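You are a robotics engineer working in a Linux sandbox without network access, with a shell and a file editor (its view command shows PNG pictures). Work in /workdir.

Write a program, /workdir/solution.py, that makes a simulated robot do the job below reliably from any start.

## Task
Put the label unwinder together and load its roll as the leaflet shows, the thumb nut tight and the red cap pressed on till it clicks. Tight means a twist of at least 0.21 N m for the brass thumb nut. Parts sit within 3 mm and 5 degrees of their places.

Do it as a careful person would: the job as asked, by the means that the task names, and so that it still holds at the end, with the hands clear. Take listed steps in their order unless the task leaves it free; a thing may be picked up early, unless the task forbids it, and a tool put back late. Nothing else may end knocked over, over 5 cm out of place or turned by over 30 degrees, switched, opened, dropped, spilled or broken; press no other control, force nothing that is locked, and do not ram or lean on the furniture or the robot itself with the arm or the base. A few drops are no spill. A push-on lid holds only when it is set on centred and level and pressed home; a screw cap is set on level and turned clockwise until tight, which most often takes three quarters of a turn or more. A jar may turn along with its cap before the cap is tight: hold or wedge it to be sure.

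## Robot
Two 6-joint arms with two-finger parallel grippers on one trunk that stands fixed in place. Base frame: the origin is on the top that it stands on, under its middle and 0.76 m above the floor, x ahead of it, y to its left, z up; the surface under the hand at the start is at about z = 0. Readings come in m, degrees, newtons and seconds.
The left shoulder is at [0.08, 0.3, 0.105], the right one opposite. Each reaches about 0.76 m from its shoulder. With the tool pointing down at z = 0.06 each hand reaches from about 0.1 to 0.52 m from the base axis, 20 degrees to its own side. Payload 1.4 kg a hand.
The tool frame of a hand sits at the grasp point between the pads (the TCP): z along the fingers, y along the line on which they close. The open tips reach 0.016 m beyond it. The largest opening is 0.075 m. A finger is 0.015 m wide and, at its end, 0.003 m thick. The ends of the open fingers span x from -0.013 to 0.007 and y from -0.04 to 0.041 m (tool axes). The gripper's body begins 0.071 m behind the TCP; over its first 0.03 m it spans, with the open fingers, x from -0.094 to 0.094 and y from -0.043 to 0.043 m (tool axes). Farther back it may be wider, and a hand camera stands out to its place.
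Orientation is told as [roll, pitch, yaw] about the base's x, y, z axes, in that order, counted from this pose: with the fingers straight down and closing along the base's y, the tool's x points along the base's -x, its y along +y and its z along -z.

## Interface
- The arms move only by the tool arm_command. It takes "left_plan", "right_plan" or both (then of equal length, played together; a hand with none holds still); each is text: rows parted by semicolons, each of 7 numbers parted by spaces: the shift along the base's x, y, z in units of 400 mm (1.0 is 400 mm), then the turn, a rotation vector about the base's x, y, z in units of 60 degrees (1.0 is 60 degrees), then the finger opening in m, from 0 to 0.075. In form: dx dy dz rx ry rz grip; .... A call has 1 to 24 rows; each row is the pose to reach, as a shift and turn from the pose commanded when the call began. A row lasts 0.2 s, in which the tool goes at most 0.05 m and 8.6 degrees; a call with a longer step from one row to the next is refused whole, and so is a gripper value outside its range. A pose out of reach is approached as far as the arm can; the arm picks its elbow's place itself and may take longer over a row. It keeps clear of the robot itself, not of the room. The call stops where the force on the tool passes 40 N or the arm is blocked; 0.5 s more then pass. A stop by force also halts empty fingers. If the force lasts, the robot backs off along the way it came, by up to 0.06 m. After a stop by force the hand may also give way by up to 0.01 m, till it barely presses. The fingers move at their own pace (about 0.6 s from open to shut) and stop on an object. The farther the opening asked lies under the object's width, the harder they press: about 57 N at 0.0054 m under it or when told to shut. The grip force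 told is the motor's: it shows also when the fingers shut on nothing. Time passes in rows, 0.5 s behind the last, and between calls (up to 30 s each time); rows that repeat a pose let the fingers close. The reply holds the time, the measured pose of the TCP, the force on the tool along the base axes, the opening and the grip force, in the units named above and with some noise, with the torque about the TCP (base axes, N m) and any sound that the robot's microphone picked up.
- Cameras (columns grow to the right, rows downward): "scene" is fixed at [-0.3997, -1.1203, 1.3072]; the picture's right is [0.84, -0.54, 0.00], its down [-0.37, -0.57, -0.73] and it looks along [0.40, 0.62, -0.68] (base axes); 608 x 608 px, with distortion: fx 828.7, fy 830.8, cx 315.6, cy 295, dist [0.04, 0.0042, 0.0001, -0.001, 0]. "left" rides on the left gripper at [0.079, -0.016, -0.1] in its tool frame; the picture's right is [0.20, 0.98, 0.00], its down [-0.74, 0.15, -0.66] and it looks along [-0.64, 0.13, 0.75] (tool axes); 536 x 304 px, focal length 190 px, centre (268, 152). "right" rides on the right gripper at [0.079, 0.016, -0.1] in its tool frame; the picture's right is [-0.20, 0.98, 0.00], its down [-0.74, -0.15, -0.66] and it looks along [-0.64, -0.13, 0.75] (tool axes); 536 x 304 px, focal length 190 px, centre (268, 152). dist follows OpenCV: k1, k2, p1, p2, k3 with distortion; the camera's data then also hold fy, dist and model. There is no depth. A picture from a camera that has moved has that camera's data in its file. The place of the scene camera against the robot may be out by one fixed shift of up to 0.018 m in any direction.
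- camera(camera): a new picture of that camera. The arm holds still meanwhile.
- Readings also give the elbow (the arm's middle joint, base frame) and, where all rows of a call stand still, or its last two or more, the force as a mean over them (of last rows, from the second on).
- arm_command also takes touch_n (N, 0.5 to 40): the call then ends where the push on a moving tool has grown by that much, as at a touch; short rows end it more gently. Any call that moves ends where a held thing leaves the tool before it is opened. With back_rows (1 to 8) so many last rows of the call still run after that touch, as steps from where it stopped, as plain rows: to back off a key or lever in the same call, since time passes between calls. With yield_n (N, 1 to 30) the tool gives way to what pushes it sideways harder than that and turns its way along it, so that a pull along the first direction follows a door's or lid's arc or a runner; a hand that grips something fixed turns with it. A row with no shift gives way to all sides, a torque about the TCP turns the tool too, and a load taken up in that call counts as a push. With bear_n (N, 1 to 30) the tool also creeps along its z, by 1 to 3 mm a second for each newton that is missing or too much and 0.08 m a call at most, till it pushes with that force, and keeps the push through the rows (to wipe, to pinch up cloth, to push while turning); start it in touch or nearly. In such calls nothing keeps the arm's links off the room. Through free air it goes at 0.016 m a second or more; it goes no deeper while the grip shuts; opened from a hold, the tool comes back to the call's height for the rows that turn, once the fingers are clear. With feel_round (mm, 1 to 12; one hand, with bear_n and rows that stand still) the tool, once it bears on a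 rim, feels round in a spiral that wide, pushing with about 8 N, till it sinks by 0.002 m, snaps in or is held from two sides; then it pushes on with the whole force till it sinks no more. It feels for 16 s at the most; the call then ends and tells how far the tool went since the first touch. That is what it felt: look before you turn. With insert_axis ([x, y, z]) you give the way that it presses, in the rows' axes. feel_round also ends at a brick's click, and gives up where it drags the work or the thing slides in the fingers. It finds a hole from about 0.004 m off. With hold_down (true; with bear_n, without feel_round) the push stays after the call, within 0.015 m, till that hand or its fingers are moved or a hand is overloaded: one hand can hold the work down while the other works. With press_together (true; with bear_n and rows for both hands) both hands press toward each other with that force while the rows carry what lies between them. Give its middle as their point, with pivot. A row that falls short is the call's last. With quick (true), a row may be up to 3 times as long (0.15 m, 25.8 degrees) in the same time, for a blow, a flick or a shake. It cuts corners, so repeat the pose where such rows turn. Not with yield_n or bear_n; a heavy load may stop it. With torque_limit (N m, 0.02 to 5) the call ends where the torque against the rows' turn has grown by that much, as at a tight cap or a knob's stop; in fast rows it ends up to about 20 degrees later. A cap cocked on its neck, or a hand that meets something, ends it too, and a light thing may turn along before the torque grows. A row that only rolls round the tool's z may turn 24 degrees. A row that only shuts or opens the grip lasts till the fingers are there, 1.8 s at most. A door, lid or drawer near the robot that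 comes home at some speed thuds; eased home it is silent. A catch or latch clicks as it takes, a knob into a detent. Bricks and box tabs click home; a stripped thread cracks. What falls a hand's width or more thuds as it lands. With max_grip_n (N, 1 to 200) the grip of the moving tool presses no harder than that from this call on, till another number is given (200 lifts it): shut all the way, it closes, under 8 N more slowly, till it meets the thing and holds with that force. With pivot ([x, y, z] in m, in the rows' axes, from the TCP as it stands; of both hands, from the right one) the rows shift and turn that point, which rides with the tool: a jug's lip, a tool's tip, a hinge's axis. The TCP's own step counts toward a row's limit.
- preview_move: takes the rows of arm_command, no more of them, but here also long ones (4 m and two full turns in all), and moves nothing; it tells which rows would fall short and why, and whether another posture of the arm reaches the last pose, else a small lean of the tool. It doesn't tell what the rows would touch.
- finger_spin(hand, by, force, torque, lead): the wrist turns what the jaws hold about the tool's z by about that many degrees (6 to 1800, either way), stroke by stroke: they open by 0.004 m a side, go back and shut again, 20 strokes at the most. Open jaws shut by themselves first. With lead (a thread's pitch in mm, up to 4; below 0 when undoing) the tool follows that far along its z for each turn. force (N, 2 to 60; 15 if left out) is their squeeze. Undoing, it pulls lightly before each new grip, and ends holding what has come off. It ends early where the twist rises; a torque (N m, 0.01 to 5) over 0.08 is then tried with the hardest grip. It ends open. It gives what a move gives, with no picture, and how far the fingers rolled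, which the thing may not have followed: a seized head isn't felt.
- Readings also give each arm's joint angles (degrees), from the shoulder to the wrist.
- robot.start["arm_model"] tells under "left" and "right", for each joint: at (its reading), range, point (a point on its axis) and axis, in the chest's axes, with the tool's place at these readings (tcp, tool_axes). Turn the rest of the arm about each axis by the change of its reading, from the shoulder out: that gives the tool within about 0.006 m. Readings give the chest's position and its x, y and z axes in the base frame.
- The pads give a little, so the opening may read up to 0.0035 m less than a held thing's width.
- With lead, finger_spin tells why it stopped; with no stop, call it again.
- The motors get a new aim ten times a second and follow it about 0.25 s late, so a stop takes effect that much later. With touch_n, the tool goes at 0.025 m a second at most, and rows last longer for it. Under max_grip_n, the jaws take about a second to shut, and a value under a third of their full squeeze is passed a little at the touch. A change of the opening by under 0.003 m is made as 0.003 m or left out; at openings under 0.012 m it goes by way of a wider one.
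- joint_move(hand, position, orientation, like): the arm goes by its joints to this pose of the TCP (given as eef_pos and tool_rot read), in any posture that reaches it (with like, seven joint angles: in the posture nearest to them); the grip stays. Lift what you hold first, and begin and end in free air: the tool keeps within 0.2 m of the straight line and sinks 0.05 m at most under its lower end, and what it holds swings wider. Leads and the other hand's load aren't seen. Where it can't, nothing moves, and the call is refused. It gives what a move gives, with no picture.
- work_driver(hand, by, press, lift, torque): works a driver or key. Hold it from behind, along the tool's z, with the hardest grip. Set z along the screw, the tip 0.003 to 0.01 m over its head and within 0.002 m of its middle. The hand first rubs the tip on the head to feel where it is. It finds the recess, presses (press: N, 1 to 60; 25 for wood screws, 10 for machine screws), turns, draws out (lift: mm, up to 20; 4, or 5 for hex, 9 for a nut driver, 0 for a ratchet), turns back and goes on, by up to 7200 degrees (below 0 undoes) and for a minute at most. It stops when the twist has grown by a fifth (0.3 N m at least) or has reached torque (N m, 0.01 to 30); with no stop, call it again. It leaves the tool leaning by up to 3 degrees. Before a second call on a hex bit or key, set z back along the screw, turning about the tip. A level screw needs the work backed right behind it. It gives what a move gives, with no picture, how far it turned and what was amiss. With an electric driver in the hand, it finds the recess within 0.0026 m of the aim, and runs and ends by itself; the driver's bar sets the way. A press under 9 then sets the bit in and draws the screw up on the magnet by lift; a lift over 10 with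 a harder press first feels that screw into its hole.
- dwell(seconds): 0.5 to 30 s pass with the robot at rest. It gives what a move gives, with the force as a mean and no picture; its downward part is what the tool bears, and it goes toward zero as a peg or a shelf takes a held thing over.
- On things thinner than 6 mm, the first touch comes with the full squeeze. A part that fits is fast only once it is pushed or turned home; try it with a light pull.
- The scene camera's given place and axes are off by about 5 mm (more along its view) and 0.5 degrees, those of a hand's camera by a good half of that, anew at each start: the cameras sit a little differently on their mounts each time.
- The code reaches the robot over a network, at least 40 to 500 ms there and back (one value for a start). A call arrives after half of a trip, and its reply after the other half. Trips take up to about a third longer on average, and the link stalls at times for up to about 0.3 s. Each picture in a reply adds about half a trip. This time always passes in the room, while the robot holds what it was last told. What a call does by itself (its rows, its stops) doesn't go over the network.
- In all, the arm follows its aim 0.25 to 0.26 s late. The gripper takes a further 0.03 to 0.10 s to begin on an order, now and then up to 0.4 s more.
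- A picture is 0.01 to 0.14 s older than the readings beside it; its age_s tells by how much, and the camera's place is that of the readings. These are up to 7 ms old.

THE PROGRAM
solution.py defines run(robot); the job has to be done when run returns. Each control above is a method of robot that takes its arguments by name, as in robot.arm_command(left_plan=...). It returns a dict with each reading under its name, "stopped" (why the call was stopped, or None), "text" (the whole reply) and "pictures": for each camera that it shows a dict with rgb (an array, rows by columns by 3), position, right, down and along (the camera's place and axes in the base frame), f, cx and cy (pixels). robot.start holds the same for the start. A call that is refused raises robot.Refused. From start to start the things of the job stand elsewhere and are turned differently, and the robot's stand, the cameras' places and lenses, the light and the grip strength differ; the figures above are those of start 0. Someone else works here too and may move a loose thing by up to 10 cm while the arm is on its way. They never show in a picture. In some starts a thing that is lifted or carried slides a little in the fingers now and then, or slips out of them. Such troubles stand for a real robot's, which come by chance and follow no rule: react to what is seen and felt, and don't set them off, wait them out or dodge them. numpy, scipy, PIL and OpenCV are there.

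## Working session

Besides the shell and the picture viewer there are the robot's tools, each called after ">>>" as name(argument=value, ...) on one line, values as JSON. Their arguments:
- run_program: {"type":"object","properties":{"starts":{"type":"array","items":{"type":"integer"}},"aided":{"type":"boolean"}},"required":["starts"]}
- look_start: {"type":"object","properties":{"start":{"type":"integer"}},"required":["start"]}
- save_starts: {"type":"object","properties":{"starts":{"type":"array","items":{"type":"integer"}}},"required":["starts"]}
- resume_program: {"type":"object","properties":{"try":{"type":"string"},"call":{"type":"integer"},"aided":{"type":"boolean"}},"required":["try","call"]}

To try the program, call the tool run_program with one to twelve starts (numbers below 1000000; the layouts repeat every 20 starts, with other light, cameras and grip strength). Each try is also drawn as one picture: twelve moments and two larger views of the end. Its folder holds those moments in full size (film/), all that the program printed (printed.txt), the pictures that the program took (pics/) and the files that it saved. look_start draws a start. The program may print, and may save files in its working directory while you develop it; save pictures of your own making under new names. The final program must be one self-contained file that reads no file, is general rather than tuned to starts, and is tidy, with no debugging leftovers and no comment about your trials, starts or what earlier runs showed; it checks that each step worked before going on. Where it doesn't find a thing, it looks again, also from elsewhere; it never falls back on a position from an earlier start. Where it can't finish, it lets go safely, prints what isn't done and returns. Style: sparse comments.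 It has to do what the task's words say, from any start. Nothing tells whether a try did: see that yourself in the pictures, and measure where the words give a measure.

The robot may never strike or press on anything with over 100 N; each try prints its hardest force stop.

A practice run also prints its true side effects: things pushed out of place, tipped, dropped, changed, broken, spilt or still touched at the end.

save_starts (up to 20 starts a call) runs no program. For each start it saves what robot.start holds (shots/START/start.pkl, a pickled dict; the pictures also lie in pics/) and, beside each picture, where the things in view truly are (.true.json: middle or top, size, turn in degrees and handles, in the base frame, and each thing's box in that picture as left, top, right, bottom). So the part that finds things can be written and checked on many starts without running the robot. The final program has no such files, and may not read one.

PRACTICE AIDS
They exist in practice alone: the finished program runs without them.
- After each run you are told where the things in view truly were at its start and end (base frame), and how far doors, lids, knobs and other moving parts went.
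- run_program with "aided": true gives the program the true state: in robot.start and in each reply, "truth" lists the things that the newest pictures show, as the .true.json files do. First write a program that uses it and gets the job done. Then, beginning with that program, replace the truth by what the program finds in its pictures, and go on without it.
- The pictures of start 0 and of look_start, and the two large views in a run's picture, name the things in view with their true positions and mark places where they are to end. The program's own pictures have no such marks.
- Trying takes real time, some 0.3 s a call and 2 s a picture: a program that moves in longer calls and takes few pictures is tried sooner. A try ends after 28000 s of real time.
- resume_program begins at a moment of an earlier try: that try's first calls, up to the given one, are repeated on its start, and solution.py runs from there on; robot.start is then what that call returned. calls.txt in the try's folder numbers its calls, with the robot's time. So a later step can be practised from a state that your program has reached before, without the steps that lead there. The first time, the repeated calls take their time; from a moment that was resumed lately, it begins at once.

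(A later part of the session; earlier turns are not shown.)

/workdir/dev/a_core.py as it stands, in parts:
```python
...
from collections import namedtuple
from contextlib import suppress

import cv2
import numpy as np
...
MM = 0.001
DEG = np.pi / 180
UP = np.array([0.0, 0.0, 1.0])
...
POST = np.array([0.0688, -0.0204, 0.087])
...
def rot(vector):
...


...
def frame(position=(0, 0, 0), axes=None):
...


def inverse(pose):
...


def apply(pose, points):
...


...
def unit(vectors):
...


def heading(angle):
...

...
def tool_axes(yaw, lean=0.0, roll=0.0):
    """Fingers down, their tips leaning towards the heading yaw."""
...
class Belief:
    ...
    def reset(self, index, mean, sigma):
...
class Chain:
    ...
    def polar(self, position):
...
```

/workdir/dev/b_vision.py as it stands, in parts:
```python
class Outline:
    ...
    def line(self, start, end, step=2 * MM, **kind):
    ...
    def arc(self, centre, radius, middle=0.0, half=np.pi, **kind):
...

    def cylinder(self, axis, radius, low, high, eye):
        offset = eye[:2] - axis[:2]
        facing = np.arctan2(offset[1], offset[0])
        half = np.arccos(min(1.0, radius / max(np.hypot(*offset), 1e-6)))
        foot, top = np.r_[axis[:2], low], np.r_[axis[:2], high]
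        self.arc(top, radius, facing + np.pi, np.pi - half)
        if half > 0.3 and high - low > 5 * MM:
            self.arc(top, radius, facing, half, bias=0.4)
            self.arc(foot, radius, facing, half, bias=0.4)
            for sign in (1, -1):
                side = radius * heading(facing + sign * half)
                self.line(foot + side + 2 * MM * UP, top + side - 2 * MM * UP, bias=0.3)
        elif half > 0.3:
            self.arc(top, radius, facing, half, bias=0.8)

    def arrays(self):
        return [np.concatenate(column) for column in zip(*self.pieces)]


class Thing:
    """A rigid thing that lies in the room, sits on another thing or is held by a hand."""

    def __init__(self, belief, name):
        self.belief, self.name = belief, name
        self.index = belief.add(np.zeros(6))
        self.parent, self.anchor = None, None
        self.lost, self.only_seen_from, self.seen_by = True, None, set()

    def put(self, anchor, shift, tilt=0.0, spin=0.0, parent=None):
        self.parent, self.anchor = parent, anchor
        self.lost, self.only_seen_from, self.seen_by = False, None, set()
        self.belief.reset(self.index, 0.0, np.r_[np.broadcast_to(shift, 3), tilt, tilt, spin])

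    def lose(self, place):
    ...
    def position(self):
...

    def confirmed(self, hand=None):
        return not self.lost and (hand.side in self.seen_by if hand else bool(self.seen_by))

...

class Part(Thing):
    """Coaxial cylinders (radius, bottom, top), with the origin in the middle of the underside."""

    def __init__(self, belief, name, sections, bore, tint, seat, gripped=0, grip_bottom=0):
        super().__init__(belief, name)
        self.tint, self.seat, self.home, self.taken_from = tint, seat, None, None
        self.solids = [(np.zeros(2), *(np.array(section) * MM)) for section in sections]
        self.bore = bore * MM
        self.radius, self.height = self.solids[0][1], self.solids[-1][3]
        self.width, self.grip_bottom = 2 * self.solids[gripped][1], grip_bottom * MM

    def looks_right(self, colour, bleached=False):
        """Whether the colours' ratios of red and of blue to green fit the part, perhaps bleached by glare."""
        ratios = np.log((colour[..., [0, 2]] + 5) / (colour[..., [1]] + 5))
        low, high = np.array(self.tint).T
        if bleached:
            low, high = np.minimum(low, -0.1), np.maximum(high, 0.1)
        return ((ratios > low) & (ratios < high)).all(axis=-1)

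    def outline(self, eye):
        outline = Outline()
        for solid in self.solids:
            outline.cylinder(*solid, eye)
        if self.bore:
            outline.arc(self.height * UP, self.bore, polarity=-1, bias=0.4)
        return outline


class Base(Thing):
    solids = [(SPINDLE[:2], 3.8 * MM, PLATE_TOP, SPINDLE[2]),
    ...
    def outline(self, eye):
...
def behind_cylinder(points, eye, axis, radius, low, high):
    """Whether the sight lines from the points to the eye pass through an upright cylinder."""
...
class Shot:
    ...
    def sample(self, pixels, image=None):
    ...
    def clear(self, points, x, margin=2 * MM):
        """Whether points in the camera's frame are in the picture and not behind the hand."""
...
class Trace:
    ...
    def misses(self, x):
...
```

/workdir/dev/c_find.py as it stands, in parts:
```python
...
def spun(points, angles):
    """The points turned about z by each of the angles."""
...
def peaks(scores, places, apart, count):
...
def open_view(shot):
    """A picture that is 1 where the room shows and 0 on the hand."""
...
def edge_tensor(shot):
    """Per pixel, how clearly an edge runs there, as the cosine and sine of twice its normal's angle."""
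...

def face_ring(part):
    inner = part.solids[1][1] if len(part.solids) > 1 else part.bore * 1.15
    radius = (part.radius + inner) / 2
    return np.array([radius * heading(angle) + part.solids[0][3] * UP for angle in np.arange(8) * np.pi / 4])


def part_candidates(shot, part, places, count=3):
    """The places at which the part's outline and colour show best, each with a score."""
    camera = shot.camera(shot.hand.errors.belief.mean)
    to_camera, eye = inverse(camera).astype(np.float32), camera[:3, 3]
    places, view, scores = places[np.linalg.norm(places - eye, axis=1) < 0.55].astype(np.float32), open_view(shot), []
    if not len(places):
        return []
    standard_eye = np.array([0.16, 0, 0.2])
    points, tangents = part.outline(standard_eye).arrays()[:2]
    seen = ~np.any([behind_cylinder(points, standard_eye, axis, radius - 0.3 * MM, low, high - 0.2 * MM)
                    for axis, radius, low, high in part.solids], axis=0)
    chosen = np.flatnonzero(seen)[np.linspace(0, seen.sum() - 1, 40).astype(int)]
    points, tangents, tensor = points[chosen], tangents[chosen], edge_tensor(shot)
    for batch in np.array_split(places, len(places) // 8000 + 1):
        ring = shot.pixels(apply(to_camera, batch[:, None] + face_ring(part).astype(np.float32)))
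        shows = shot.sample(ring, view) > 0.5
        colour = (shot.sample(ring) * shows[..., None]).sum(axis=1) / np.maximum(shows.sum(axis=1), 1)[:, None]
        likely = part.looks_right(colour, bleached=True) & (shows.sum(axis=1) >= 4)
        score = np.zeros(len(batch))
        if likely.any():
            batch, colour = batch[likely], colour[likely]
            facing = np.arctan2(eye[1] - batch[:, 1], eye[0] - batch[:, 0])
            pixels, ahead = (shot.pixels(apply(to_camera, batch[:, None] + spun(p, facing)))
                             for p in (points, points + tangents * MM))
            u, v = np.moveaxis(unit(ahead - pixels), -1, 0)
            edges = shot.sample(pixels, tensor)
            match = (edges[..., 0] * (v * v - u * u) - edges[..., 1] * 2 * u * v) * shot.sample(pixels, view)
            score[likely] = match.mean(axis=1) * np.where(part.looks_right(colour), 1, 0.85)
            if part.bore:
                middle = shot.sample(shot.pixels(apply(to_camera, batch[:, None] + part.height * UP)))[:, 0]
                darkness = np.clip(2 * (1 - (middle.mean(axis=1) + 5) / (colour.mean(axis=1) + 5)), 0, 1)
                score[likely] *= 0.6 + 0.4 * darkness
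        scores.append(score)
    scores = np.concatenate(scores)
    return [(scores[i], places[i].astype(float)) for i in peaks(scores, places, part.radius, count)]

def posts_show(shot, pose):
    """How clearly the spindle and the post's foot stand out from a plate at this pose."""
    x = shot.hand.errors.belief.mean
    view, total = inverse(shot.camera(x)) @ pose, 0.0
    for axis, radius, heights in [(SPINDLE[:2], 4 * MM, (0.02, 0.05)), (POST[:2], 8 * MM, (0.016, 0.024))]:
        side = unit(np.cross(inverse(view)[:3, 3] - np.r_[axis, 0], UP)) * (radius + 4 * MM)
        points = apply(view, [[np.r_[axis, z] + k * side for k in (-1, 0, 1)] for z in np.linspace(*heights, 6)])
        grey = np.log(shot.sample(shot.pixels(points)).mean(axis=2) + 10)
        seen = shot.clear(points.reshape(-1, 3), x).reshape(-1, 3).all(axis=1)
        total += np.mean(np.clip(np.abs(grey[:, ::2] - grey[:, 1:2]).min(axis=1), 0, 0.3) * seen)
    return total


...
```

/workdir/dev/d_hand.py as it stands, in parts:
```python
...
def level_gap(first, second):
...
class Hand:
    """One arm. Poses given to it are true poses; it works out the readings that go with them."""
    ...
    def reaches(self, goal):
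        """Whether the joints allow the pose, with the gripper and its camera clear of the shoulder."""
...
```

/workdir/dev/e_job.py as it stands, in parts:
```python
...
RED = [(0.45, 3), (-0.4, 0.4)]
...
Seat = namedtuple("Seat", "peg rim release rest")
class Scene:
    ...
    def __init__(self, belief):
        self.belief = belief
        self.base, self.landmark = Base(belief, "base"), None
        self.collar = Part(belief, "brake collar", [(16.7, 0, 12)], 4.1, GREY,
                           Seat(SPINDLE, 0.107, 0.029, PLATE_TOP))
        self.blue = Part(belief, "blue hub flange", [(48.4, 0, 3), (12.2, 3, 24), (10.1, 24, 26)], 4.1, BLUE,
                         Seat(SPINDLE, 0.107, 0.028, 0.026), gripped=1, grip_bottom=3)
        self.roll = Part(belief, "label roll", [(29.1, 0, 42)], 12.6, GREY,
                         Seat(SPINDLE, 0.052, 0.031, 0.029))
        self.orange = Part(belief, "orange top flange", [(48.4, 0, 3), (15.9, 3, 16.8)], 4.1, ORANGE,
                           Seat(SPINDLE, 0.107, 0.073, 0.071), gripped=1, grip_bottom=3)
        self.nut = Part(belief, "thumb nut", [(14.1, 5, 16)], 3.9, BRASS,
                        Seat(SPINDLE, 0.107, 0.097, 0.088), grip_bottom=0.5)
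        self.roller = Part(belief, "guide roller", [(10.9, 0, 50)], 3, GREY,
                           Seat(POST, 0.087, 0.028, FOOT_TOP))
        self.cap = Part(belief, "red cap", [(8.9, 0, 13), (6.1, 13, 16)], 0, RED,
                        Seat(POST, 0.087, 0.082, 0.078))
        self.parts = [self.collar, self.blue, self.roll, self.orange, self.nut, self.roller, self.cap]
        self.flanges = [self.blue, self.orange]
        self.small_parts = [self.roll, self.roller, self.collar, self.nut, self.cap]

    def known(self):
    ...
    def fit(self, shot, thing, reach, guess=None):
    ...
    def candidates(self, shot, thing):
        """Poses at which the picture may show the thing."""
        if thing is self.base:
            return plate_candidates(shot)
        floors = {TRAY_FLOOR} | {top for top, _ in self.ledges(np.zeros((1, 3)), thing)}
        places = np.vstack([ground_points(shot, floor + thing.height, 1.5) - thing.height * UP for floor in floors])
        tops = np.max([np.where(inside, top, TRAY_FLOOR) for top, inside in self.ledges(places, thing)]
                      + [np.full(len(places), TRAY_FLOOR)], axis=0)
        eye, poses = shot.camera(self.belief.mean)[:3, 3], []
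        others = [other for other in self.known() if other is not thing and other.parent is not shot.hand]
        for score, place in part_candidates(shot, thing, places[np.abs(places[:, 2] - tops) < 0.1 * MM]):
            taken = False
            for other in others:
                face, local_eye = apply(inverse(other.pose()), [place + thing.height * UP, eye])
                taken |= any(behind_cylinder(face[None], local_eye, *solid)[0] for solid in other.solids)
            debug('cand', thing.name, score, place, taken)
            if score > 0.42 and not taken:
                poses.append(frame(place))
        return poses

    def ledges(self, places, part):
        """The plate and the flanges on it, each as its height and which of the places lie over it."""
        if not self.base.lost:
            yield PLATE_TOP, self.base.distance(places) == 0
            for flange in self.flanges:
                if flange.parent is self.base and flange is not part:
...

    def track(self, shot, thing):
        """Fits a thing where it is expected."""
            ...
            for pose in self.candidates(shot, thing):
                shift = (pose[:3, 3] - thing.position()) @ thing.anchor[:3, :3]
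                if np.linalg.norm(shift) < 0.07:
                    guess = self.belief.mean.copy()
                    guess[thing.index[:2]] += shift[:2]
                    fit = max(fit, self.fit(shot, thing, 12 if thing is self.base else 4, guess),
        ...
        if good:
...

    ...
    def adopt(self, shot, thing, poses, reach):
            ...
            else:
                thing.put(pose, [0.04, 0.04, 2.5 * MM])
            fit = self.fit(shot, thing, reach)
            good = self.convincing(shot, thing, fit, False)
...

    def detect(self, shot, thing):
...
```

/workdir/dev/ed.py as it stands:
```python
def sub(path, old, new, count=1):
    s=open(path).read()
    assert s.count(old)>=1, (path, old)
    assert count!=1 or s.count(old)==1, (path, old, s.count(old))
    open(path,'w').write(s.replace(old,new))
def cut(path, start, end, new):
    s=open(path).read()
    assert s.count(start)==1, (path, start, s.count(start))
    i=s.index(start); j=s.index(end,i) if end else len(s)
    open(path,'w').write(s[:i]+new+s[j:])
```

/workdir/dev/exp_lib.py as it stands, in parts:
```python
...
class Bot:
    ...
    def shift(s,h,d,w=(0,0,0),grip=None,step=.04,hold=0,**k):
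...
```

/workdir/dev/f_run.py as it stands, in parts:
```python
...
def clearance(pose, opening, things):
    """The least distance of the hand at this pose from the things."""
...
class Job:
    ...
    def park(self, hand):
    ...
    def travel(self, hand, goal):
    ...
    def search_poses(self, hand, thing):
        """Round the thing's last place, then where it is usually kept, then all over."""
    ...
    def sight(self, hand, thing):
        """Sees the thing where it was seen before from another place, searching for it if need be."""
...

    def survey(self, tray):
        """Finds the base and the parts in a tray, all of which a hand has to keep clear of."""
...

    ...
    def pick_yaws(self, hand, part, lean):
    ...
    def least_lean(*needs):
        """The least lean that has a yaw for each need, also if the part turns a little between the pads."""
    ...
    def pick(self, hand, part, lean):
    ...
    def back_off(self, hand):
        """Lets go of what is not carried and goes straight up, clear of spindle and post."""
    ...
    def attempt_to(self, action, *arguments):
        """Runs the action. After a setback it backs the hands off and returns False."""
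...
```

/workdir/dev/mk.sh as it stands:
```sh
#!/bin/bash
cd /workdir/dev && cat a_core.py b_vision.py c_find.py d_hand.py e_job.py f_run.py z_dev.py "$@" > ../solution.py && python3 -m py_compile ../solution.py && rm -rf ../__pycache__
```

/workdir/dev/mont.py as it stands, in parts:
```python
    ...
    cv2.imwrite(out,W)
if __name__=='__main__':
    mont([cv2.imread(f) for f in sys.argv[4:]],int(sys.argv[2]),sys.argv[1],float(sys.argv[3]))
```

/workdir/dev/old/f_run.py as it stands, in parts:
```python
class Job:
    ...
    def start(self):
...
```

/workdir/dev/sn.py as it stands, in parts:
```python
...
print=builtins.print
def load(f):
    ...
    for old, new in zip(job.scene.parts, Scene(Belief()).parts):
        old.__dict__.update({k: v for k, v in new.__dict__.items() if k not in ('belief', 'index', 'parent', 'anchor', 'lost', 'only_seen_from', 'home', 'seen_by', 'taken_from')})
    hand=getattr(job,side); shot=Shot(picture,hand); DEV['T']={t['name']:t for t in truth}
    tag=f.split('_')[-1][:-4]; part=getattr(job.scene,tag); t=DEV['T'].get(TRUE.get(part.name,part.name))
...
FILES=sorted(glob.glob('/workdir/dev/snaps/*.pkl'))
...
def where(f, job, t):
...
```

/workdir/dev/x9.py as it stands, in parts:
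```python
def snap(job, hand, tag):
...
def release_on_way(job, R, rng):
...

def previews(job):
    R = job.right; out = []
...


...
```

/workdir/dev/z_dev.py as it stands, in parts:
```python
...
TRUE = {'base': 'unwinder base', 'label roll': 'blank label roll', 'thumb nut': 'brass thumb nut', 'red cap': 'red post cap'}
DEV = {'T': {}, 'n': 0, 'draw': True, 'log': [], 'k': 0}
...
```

View /tmp/v.png

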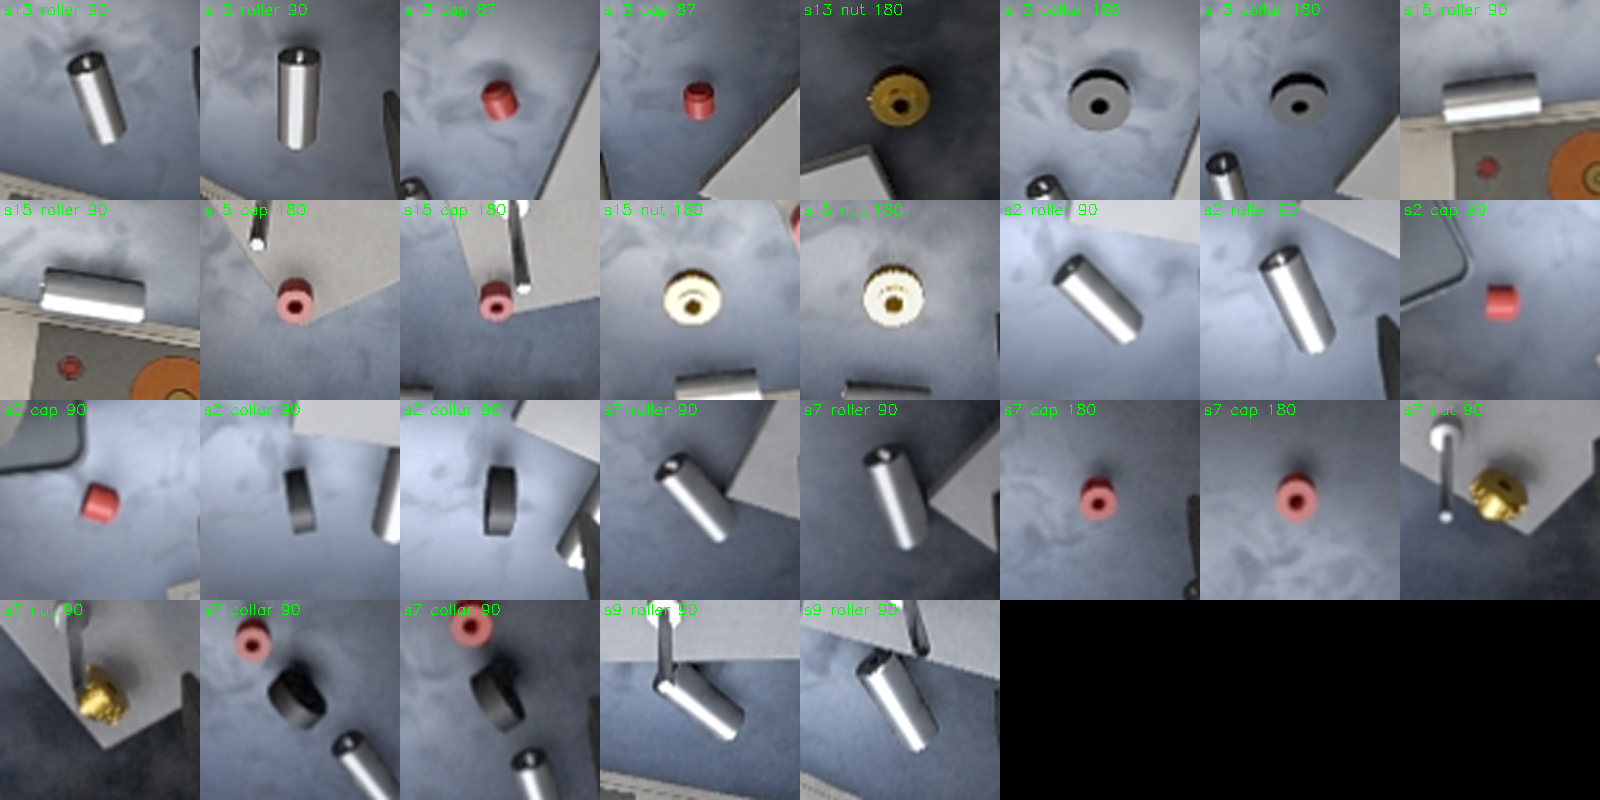

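```bash
cd /workdir/dev && mkdir -p old/v5 && cp a_core.py b_vision.py c_find.py d_hand.py e_job.py f_run.py z_dev.py old/v5/ && python3 - <<'E'
from ed import *
cut('b_vision.py', '    def cylinder(self, axis, radius, low, high, eye):', '    def arrays(self):', '''    def cylinder(self, radius, low, high, eye):
        facing = np.arctan2(eye[1], eye[0])
        half = np.arccos(min(1.0, radius / max(np.hypot(*eye[:2]), 1e-6)))
        near_end, far_end = (high * UP, low * UP) if eye[2] > low else (low * UP, high * UP)
        side_shows = high - low > 5 * MM or (high - low) * np.hypot(*unit(eye)[:2]) > 2.7 * MM
        if abs(unit(eye - near_end)[2]) > 0.15 and not low < eye[2] < high:
            self.arc(near_end, radius, facing + np.pi, np.pi - half)
        if half > 0.3:
            self.arc(near_end, radius, facing, half, bias=0.4 if side_shows else 0.8)
        if half > 0.3 and side_shows:
            self.arc(far_end, radius, facing, half, bias=0.4)
            margin = min(2 * MM, (high - low) / 4)
            for sign in (1, -1):
                side = radius * heading(facing + sign * half)
                self.line(side + (low + margin) * UP, side + (high - margin) * UP, bias=0.3)

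''')
sub('b_vision.py', '''held by a hand."""

''', '''held by a hand."""

    centre = np.zeros(3)

''')
sub('b_vision.py', '''        self.belief.reset(self.index, 0.0, np.r_[np.broadcast_to(shift, 3), tilt, tilt, spin])
''', '''        variances = np.square([np.broadcast_to(shift, 3), [tilt, tilt, spin]]) @ np.square(anchor[:3, :3])
        self.belief.reset(self.index, 0.0, np.sqrt(variances).ravel())
''')
sub('b_vision.py', '''    def confirmed(self, hand=None):''', '''    def middle(self):
        return apply(self.pose(), self.centre)

    def confirmed(self, hand=None):''')
cut('b_vision.py', 'class Part(Thing):', '    def looks_right(', '''class Part(Thing):
    """Coaxial cylinders (radius, bottom, top), the widest first, with the origin in the middle of the underside."""

    def __init__(self, belief, name, sections, bore, tint, seat, gripped=0, blind=False):
        super().__init__(belief, name)
        self.tint, self.seat, self.bore, self.blind = tint, seat, bore * MM, blind
        self.sections = np.array(sections) * MM
        self.solids = [(np.zeros(2), *section) for section in self.sections]
        self.radius, self.height = self.sections[0, 0], self.sections[:, 2].max()
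        self.centre, self.reversible = self.height / 2 * UP, len(sections) == 1
        self.width, self.grip_bottom = 2 * self.sections[gripped, 0], self.sections[gripped, 1] if gripped else 0.0
        self.home, self.taken_from, self.may_have_fallen = None, None, False

    def attitudes(self, step):
        """The ways in which it can rest, upright first."""
        upside_down = [] if self.reversible else [rot([np.pi, 0, 0])]
        yaws = np.arange(0, np.pi if self.reversible else 2 * np.pi, step)
        return [np.eye(3)] + upside_down + [rot(UP * yaw) @ rot([0, np.pi / 2, 0]) for yaw in yaws]

    def resting(self, place, axes):
        """Its pose with these axes when its middle is over the place and its lowest point level with it."""
        rise, sections = axes[2, 2], self.sections
        lowest = (sections[:, 1:] * rise - sections[:, :1] * np.sqrt(max(0.0, 1 - rise ** 2))).min()
        return frame(place - axes @ self.centre * [1, 1, 0] - lowest * UP, axes)

    def upright(self):
        return self.pose()[2, 2] > 0.7

''')
sub('b_vision.py', '''        for solid in self.solids:
            outline.cylinder(*solid, eye)
        if self.bore:
            outline.arc(self.height * UP, self.bore, polarity=-1, bias=0.4)
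''', '''        for section in self.sections:
            outline.cylinder(*section, eye)
        steepness = unit(eye - self.centre)[2]
        if steepness < -0.35 or (steepness > 0.35 and not self.blind):
            outline.arc(self.height * (steepness > 0) * UP, self.bore, polarity=-1, bias=0.4)
''')
cut('c_find.py', 'def face_ring(part):', 'def posts_show(', '''def face_ring(part):
    top = part.sections[0, 2]
    inner = part.sections[1, 0] if top < part.height else part.bore * 1.15
    return np.array([(part.radius + inner) / 2 * heading(angle) + top * UP for angle in np.arange(8) * np.pi / 4])


def template(part, pose):
    """Forty points on the edges that show from along x, and as many a little further along these edges."""
    eye = apply(inverse(pose), [0.16, 0, 0.2])
    points, tangents = part.outline(eye).arrays()[:2]
    seen = ~np.any([behind_cylinder(points, eye, axis, radius - 0.3 * MM, low + 0.2 * MM, high - 0.2 * MM)
                    for axis, radius, low, high in part.solids], axis=0)
    chosen = np.flatnonzero(seen)[np.linspace(0, seen.sum() - 1, 40).astype(int)]
    return apply(pose, points[chosen]), apply(pose, (points + tangents * MM)[chosen])


def part_candidates(shot, part, places, attitudes, count=3):
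    """The poses at which the part's outline and colour show best, each with a score."""
    def project(batch, offsets):
        facing = np.arctan2(eye[1] - batch[:, 1], eye[0] - batch[:, 0])
        return shot.pixels(apply(to_camera, batch[:, None] + spun(offsets, facing)))

    def rate(batch, pose):
        score, ring = np.zeros(len(batch)), project(batch, apply(pose, face_ring(part)))
        shows = shot.sample(ring, view) > 0.5
        colour = (shot.sample(ring) * shows[..., None]).sum(axis=1) / np.maximum(shows.sum(axis=1), 1)[:, None]
        likely = part.looks_right(colour, bleached=True) & (shows.sum(axis=1) >= 4)
        if not likely.any():
            return score
        batch, colour = batch[likely], colour[likely]
        pixels, ahead = (project(batch, points) for points in template(part, pose))
        u, v = np.moveaxis(unit(ahead - pixels), -1, 0)
        edges = shot.sample(pixels, tensor)
        match = (edges[..., 0] * (v * v - u * u) - edges[..., 1] * 2 * u * v) * shot.sample(pixels, view)
        score[likely] = match.mean(axis=1) * np.where(part.looks_right(colour), 1, 0.85)
        if pose[2, 2] > 0.7 and not part.blind:
            middle = shot.sample(project(batch, part.height * UP[None]))[:, 0]
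            darkness = np.clip(2 * (1 - (middle.mean(axis=1) + 5) / (colour.mean(axis=1) + 5)), 0, 1)
            score[likely] *= 0.6 + 0.4 * darkness
        return score

    camera = shot.camera(shot.hand.errors.belief.mean)
    to_camera, eye = inverse(camera).astype(np.float32), camera[:3, 3]
    places = places[np.linalg.norm(places - eye, axis=1) < 0.55]
    if not len(places):
        return
    view, tensor = open_view(shot), edge_tensor(shot)
    batches = np.array_split(places.astype(np.float32), len(places) // 8000 + 1)
    scores = np.array([np.concatenate([rate(batch, part.resting(np.zeros(3), axes)) for batch in batches])
                       for axes in attitudes])
    for i in peaks(scores.max(axis=0), places, part.radius, count):
        facing = rot(UP * np.arctan2(*(eye - places[i])[1::-1]))
        yield scores[:, i].max(), part.resting(places[i], facing @ attitudes[scores[:, i].argmax()])


''')
s=open('e_job.py').read().replace(', grip_bottom=3','').replace(', grip_bottom=0.5','')
open('e_job.py','w').write(s)
sub('e_job.py','[(14.1, 5, 16)]','[(14.1, 5, 16), (9, 0, 5)]')
sub('e_job.py','''[(8.9, 0, 13), (6.1, 13, 16)], 0, RED,
                        Seat(POST, 0.087, 0.082, 0.078))''','''[(8.9, 0, 13), (6.1, 13, 16)], 3, RED,
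                        Seat(POST, 0.087, 0.082, 0.078), blind=True)''')
cut('e_job.py', '''        for score, place in part_candidates(''', '''    def ledges(''', '''        attitudes = thing.attitudes(3.5 * MM / max(thing.height / 2, 7 * MM))[:None if thing.may_have_fallen else 1]
        for score, pose in part_candidates(shot, thing, places[np.abs(places[:, 2] - tops) < 0.1 * MM], attitudes):
            taken = False
            for other in others:
                face, local_eye = apply(inverse(other.pose()), [apply(pose, thing.height * UP), eye])
                taken |= any(behind_cylinder(face[None], local_eye, *solid)[0] for solid in other.solids)
            debug('cand', thing.name, score, pose[:3, 3], pose[:3, 2], taken)
            if score > 0.42 and not taken:
                poses.append(pose)
        return poses

''')
sub('e_job.py', '''                shift = (pose[:3, 3] - thing.position()) @ thing.anchor[:3, :3]
''', '''                shift = ((apply(pose, thing.centre) - thing.middle()) * [1, 1, 0]) @ thing.anchor[:3, :3]
''')
sub('e_job.py', 'guess[thing.index[:2]] += shift[:2]', 'guess[thing.index[:3]] += shift')
sub('e_job.py', '''                thing.put(pose, [0.04, 0.04, 2.5 * MM])
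''', '''                thing.put(pose, [0.04, 0.04, 2.5 * MM], 3 * DEG * thing.may_have_fallen, 10 * DEG * (pose[2, 2] ** 2 < 0.5))
''')
E
./mk.sh x0.py; sed -i "s/'seen_by', 'taken_from')/'seen_by', 'taken_from', 'may_have_fallen')/" sn.py z_dev.py; sed -i "s/^    hand=getattr(job,side)/    for p in job.scene.parts: p.may_have_fallen=False\n    hand=getattr(job,side)/" sn.py
cat > t22.py <<'E'
exec(open('/workdir/dev/sn.py').read())
DEV['draw']=False
lines=[]
def debug(kind,*a):
    if kind=='cand': lines.append('c%.2f'%a[1])
    if kind=='adopt': lines.append('a%.2f'%a[2].support)
count={}
for f in FILES:
    job,shot,part,t=load(f)
    if not t or t['centre'][2]>.1: continue
    key=(f.split('/')[-1].split('_')[0],part.name,t['tilt']>20); count[key]=count.get(key,0)+1
    if count[key]>3: continue
    w=where(f,job,t); part.lost=True; part.may_have_fallen=True; lines.clear(); t0=time.time()
    ok=job.scene.detect(shot,part)
    print(f.split('/')[-1][:-4],t['tilt'],'->',ok and (round(level_gap(part.middle(),w)*1e3),round(np.arccos(part.pose()[2,2])/DEG)),*lines,'%.1fs'%(time.time()-t0))
E
python3 t22.py
```

```text
s13_040_roller 90 -> False c0.54 c0.53 c0.52 a0.00 11.2s
s13_042_roller 90 -> (1, 90) c0.68 c0.57 c0.53 a0.86 8.4s
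s13_044_roller 90 -> (1, 90) c0.60 c0.58 c0.53 a0.86 8.3s
s13_073_cap 87 -> (1, 177) c0.64 c0.52 c0.51 a0.85 5.1s
s13_075_cap 87 -> (1, 6) c0.61 c0.43 c0.43 a0.84 6.0s
s13_077_cap 87 -> (0, 7) c0.64 c0.52 c0.51 a0.83 5.3s
s13_099_nut 0 -> (1, 1) c0.71 c0.67 c0.60 a0.99 4.6s
s13_122_nut 180 -> (4, 4) c0.81 c0.59 c0.56 a0.77 3.8s
s13_124_nut 180 -> (6, 2) c0.83 c0.59 c0.45 a0.84 3.2s
s13_126_nut 180 -> (5, 3) c0.87 c0.58 c0.47 a0.80 3.4s
s13_143_collar 0 -> (2, 3) c0.79 c0.66 c0.58 a0.98 2.2s
s13_162_collar 180 -> (0, 1) c0.66 c0.62 c0.60 a0.96 2.3s
s13_164_collar 180 -> (2, 1) c0.76 c0.66 c0.62 a0.98 2.1s
s13_166_collar 180 -> (284, 97) c0.72 c0.71 c0.71 a0.00 a0.49 a0.75 2.4s
s15_042_roller 90 -> (214, 93) c0.54 c0.53 c0.52 a0.73 7.5s
s15_044_roller 90 -> (5, 89) c0.72 c0.54 c0.51 a0.99 7.1s
s15_046_roller 90 -> (4, 92) c0.66 c0.55 c0.50 a0.88 6.9s
s15_071_cap 0 -> (3, 1) c0.70 c0.48 c0.45 a0.97 4.6s
s15_085_cap 0 -> (4, 1) c0.80 c0.49 c0.44 a1.00 4.6s
s15_124_cap 180 -> False c0.73 c0.48 c0.45 a0.52 4.5s
s15_126_cap 180 -> (2, 178) c0.65 c0.45 c0.44 a0.78 4.7s
s15_128_cap 180 -> (1, 2) c0.70 c0.49 c0.47 a0.77 4.9s
s15_149_nut 180 -> (7, 1) c0.79 c0.68 c0.57 a0.73 4.6s
s15_151_nut 180 -> False c0.72 c0.67 c0.55 a0.79 a0.36 4.8s
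s15_153_nut 180 -> False c0.75 c0.57 c0.48 a0.72 a0.46 4.3s
s15_179_collar 0 -> (3, 9) c0.77 c0.67 c0.63 a0.51 a0.91 2.3s
s15_221_roll 13 -> (1, 12) c0.73 c0.51 c0.38 a0.94 6.0s
s2_039_roller 90 -> (1, 90) c0.62 c0.58 c0.54 a0.70 7.2s
s2_041_roller 90 -> (1, 91) c0.67 c0.53 c0.49 a0.88 9.6s
s2_043_roller 90 -> False c0.61 c0.52 c0.52 a0.53 a0.61 11.2s
s2_066_cap 90 -> (2, 3) c0.61 c0.50 c0.46 a0.70 6.8s
s2_068_cap 90 -> (5, 98) c0.67 c0.53 c0.53 a0.75 7.1s
s2_070_cap 90 -> (2, 3) c0.67 c0.52 c0.49 a0.74 7.5s
s2_093_nut 0 -> (0, 4) c0.70 c0.60 c0.46 a0.93 4.8s
s2_142_nut 0 -> (2, 1) c0.79 c0.59 c0.48 a0.98 4.3s
s2_159_collar 90 -> False c0.67 c0.66 c0.61 a0.65 a0.72 3.2s
s2_161_collar 90 -> (10, 98) c0.69 c0.63 c0.62 a0.00 a0.76 3.3s
s2_163_collar 90 -> (1, 90) c0.69 c0.69 c0.67 a0.59 a0.92 3.1s
s2_186_roll 0 -> (1, 0) c0.90 c0.51 c0.49 a0.95 8.4s
s2_205_roll 15 -> False c0.68 c0.61 c0.60 a0.92 a0.63 a0.37 8.3s
s7_042_roller 90 -> False c0.60 c0.55 c0.55 a0.63 a0.57 8.9s
s7_044_roller 90 -> False c0.60 c0.58 c0.54 a0.57 a0.50 10.5s
s7_046_roller 90 -> (366, 85) c0.58 c0.56 c0.50 a0.58 a0.71 11.1s
s7_071_cap 180 -> False c0.66 c0.51 c0.46 a0.84 a0.11 a0.17 6.0s
s7_073_cap 180 -> (2, 3) c0.72 c0.49 c0.42 a0.83 6.3s
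s7_075_cap 180 -> (4, 176) c0.66 c0.51 c0.50 a0.84 5.4s
s7_094_nut 0 -> (3, 2) c0.71 c0.59 c0.54 a0.97 3.7s
s7_113_nut 90 -> False c0.63 c0.62 c0.50 a0.60 3.7s
s7_115_nut 90 -> (0, 88) c0.56 c0.55 c0.49 a0.88 3.4s
s7_117_nut 90 -> (2, 89) c0.68 c0.53 c0.47 a0.94 3.5s
s7_141_collar 0 -> (3, 4) c0.82 c0.58 c0.55 a0.98 3.2s
s7_160_collar 90 -> (1, 91) c0.66 c0.66 c0.64 a0.06 a0.77 2.9s
s7_162_collar 90 -> (1, 90) c0.70 c0.68 c0.61 a0.00 a0.80 2.9s
s7_164_collar 90 -> (1, 13) c0.60 c0.59 c0.54 a0.70 2.7s
s9_042_roller 90 -> False c0.54 c0.54 c0.53 a0.41 a0.50 8.0s
s9_044_roller 90 -> (223, 86) c0.46 c0.46 c0.45 a0.88 7.7s
s9_046_roller 90 -> (2, 88) c0.59 c0.55 c0.53 a0.83 7.9s
```

```bash
cd /workdir/dev && cat > t23.py <<'E'
exec(open('/workdir/dev/sn.py').read())
ims=[]
def draw(shot,thing,fit,label,size=64,k=5):
    pts=shot.pixels(apply(shot.view(thing,fit.x),fit.trace.points)); u=shot.pixels(apply(shot.view(thing,fit.x),thing.centre))
    im=cv2.getRectSubPix(shot.rgb[:,:,::-1].astype(np.uint8),(size,size),tuple(map(float,u-.5)))
    im=cv2.resize((255*(im/255)**.75).astype(np.uint8),None,fx=k,fy=k,interpolation=cv2.INTER_CUBIC)
    for p,e,st in zip(pts,fit.trace.misses(fit.x),fit.trace.strength):
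        cv2.circle(im,tuple(int(v) for v in np.round(((p-u+size/2)*k-.5)*16)),16,(0,255,0) if abs(e)<.9 and st>2 else (0,0,255),-1,cv2.LINE_AA,4)
    cv2.putText(im,label,(3,14),0,.5,(0,255,255),1); return im
def debug(kind,*a):
    if kind=='adopt' and a[2].support>.3: ims.append(draw(a[0],a[1],a[2],'%s %.2f su%.1f'%(name,a[2].support,a[2].surprise)))
if __name__=='__main__':
  for name in sys.argv[1:]:
    f=glob.glob('/workdir/dev/snaps/%s_*'%name)[0]
    job,shot,part,t=load(f); part.lost=True; part.may_have_fallen=True
    job.scene.detect(shot,part)
  ims+= [ims[0]*0]*(-len(ims)%5)
  cv2.imwrite('/tmp/v.png', np.vstack([np.hstack(ims[i:i+5]) for i in range(0,min(15,len(ims)),5)]))
E
python3 t23.py s2_043 s7_042 s7_046 s9_042 s9_044 s15_042 s2_159 s15_151 s7_071
```

```text
(no output)
```

View /tmp/v.png

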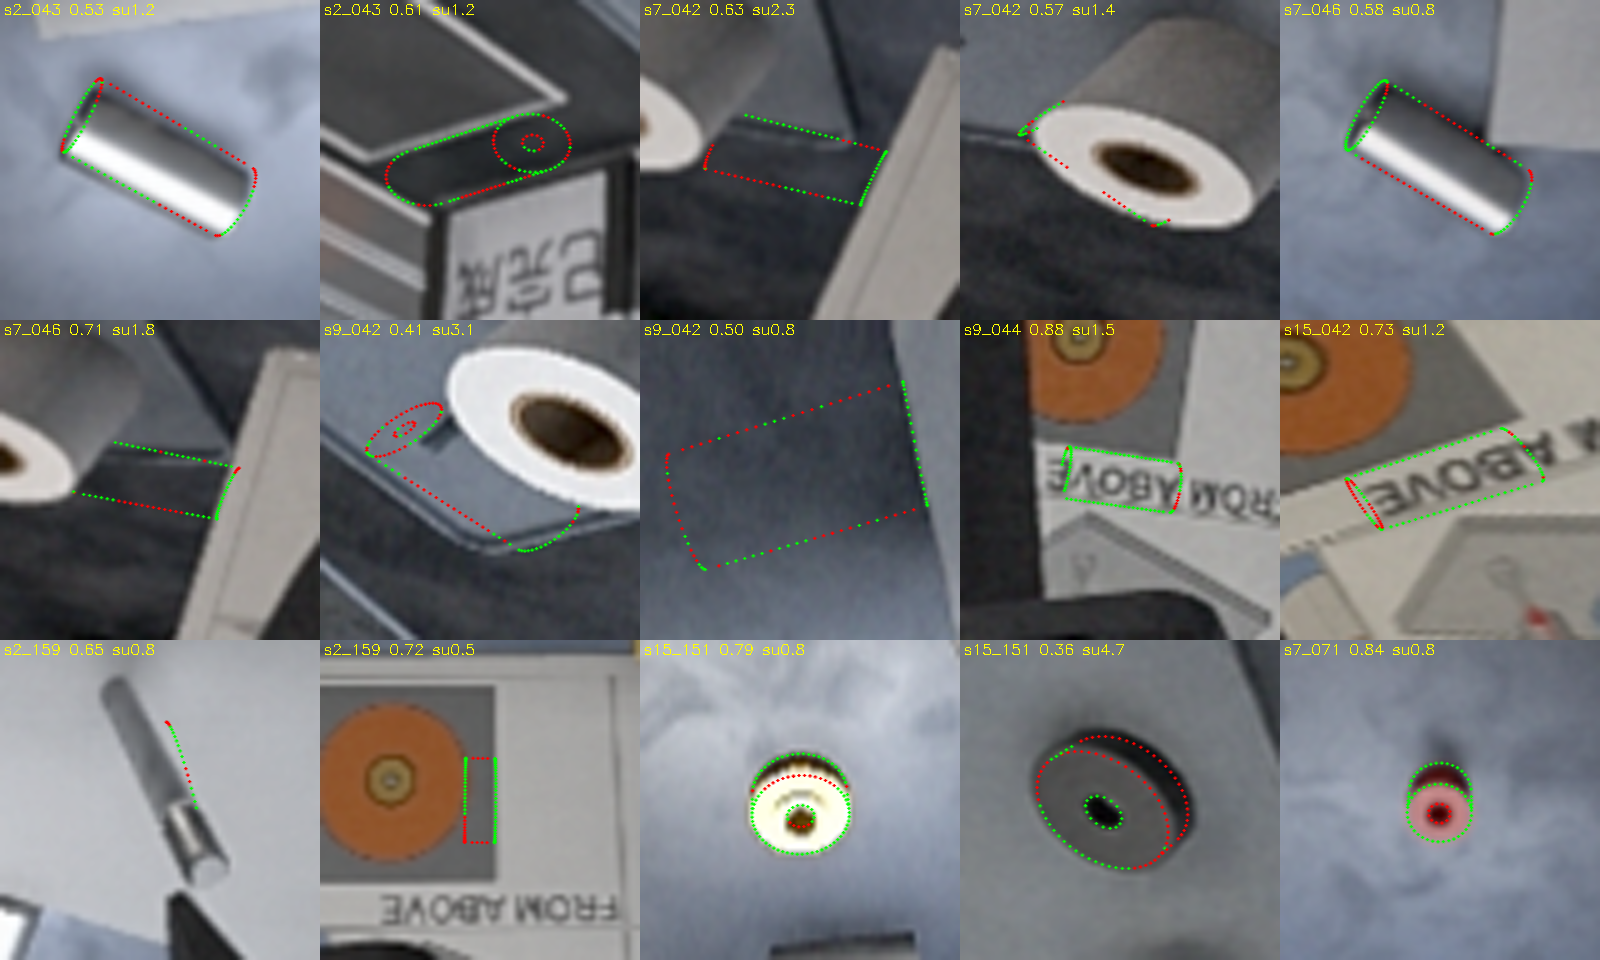

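```bash
cd /workdir/dev && python3 - <<'E'
from ed import *
sub('f_run.py', '''    def survey(self, tray):''', '''    def close_views(self, hand, part):
        middle = part.middle()
        bearing = hand.chain.polar(middle)[1]
        for swivel, lean in [(-75, 0), (0, 0), (75, 0), (0, 25)]:
            poses = (frame(middle + rise * UP, tool_axes(bearing, (lean + more) * DEG) @ rot(UP * swivel * DEG))
                     for rise in (0.05, 0.08, 0.12) for more in (0, 10, 20))
            yield from islice((pose for pose in poses
                               if clearance(pose, Hand.OPEN, self.scene.known()) > 8 * MM and hand.reaches(pose)), 1)

    def survey(self, tray):''')
sub('a_core.py','from contextlib import suppress\n','from contextlib import suppress\nfrom itertools import islice\n')
s=open('x9.py').read()
s=s[:s.index('def previews')]+'''def views(job, R, part, tag):
    t = DEV['T'][TRUE.get(part.name, part.name)]; b = DEV['T']['unwinder base']
    c = np.array(t['centre']) + np.r_[job.scene.base.position()[:2] - b['centre'][:2], 0]
    saved = part.lost
    if part.lost: part.lose(c)
    part.middle = lambda: c
    poses = list(job.close_views(R, part)); del part.middle; R.grip = .075
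    for pose in poses:
        R.travel(pose); snap(job, R, tag + '_' + part.name.split()[-1])


def experiment(robot):
    job = Job(robot); R = job.right; sc = job.scene; DEV['draw'] = False
    rng = np.random.default_rng(int(abs(robot.start['right_eef_pos'][2]) * 1e5))
    job.park(R); job.park(job.left); job.survey(sc.small_parts)
    for part in (sc.cap, sc.nut, sc.collar, sc.roller):
        job.attempt_to(views, job, R, part, 'u')
        for k in range(4):
            try:
                if not job.sight(R, part): break
                lean = job.least_lean(lambda lean: job.pick_yaws(R, part, lean))
                if lean is None: break
                job.pick(R, part, lean); release_on_way(job, R, rng)
            except Setback as e:
                print('Setback', e); job.back_off(R)
            name = TRUE.get(part.name, part.name); robot.dwell(seconds=2); DEV['T'][name]['centre'] = [0, 0, 1]
            for pose in islice(job.search_poses(R, part), 8):
                R.travel(pose); snap(job, R, 'far_' + part.name.split()[-1])
                if DEV['T'][name]['centre'][2] < .1: break
            t = DEV['T'][name]; builtins.print('LANDED', part.name, t['centre'], t.get('tilt'), file=open('landed.txt', 'a'))
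            if t['centre'][2] > .1: break
            if t.get('tilt', 0) > 8 or k == 0: job.attempt_to(views, job, R, part, 'd%d' % k)
            if t.get('tilt', 0) > 20: break
'''
open('x10.py','w').write(s)
E
./mk.sh x10.py
```

```text
(no output)
```

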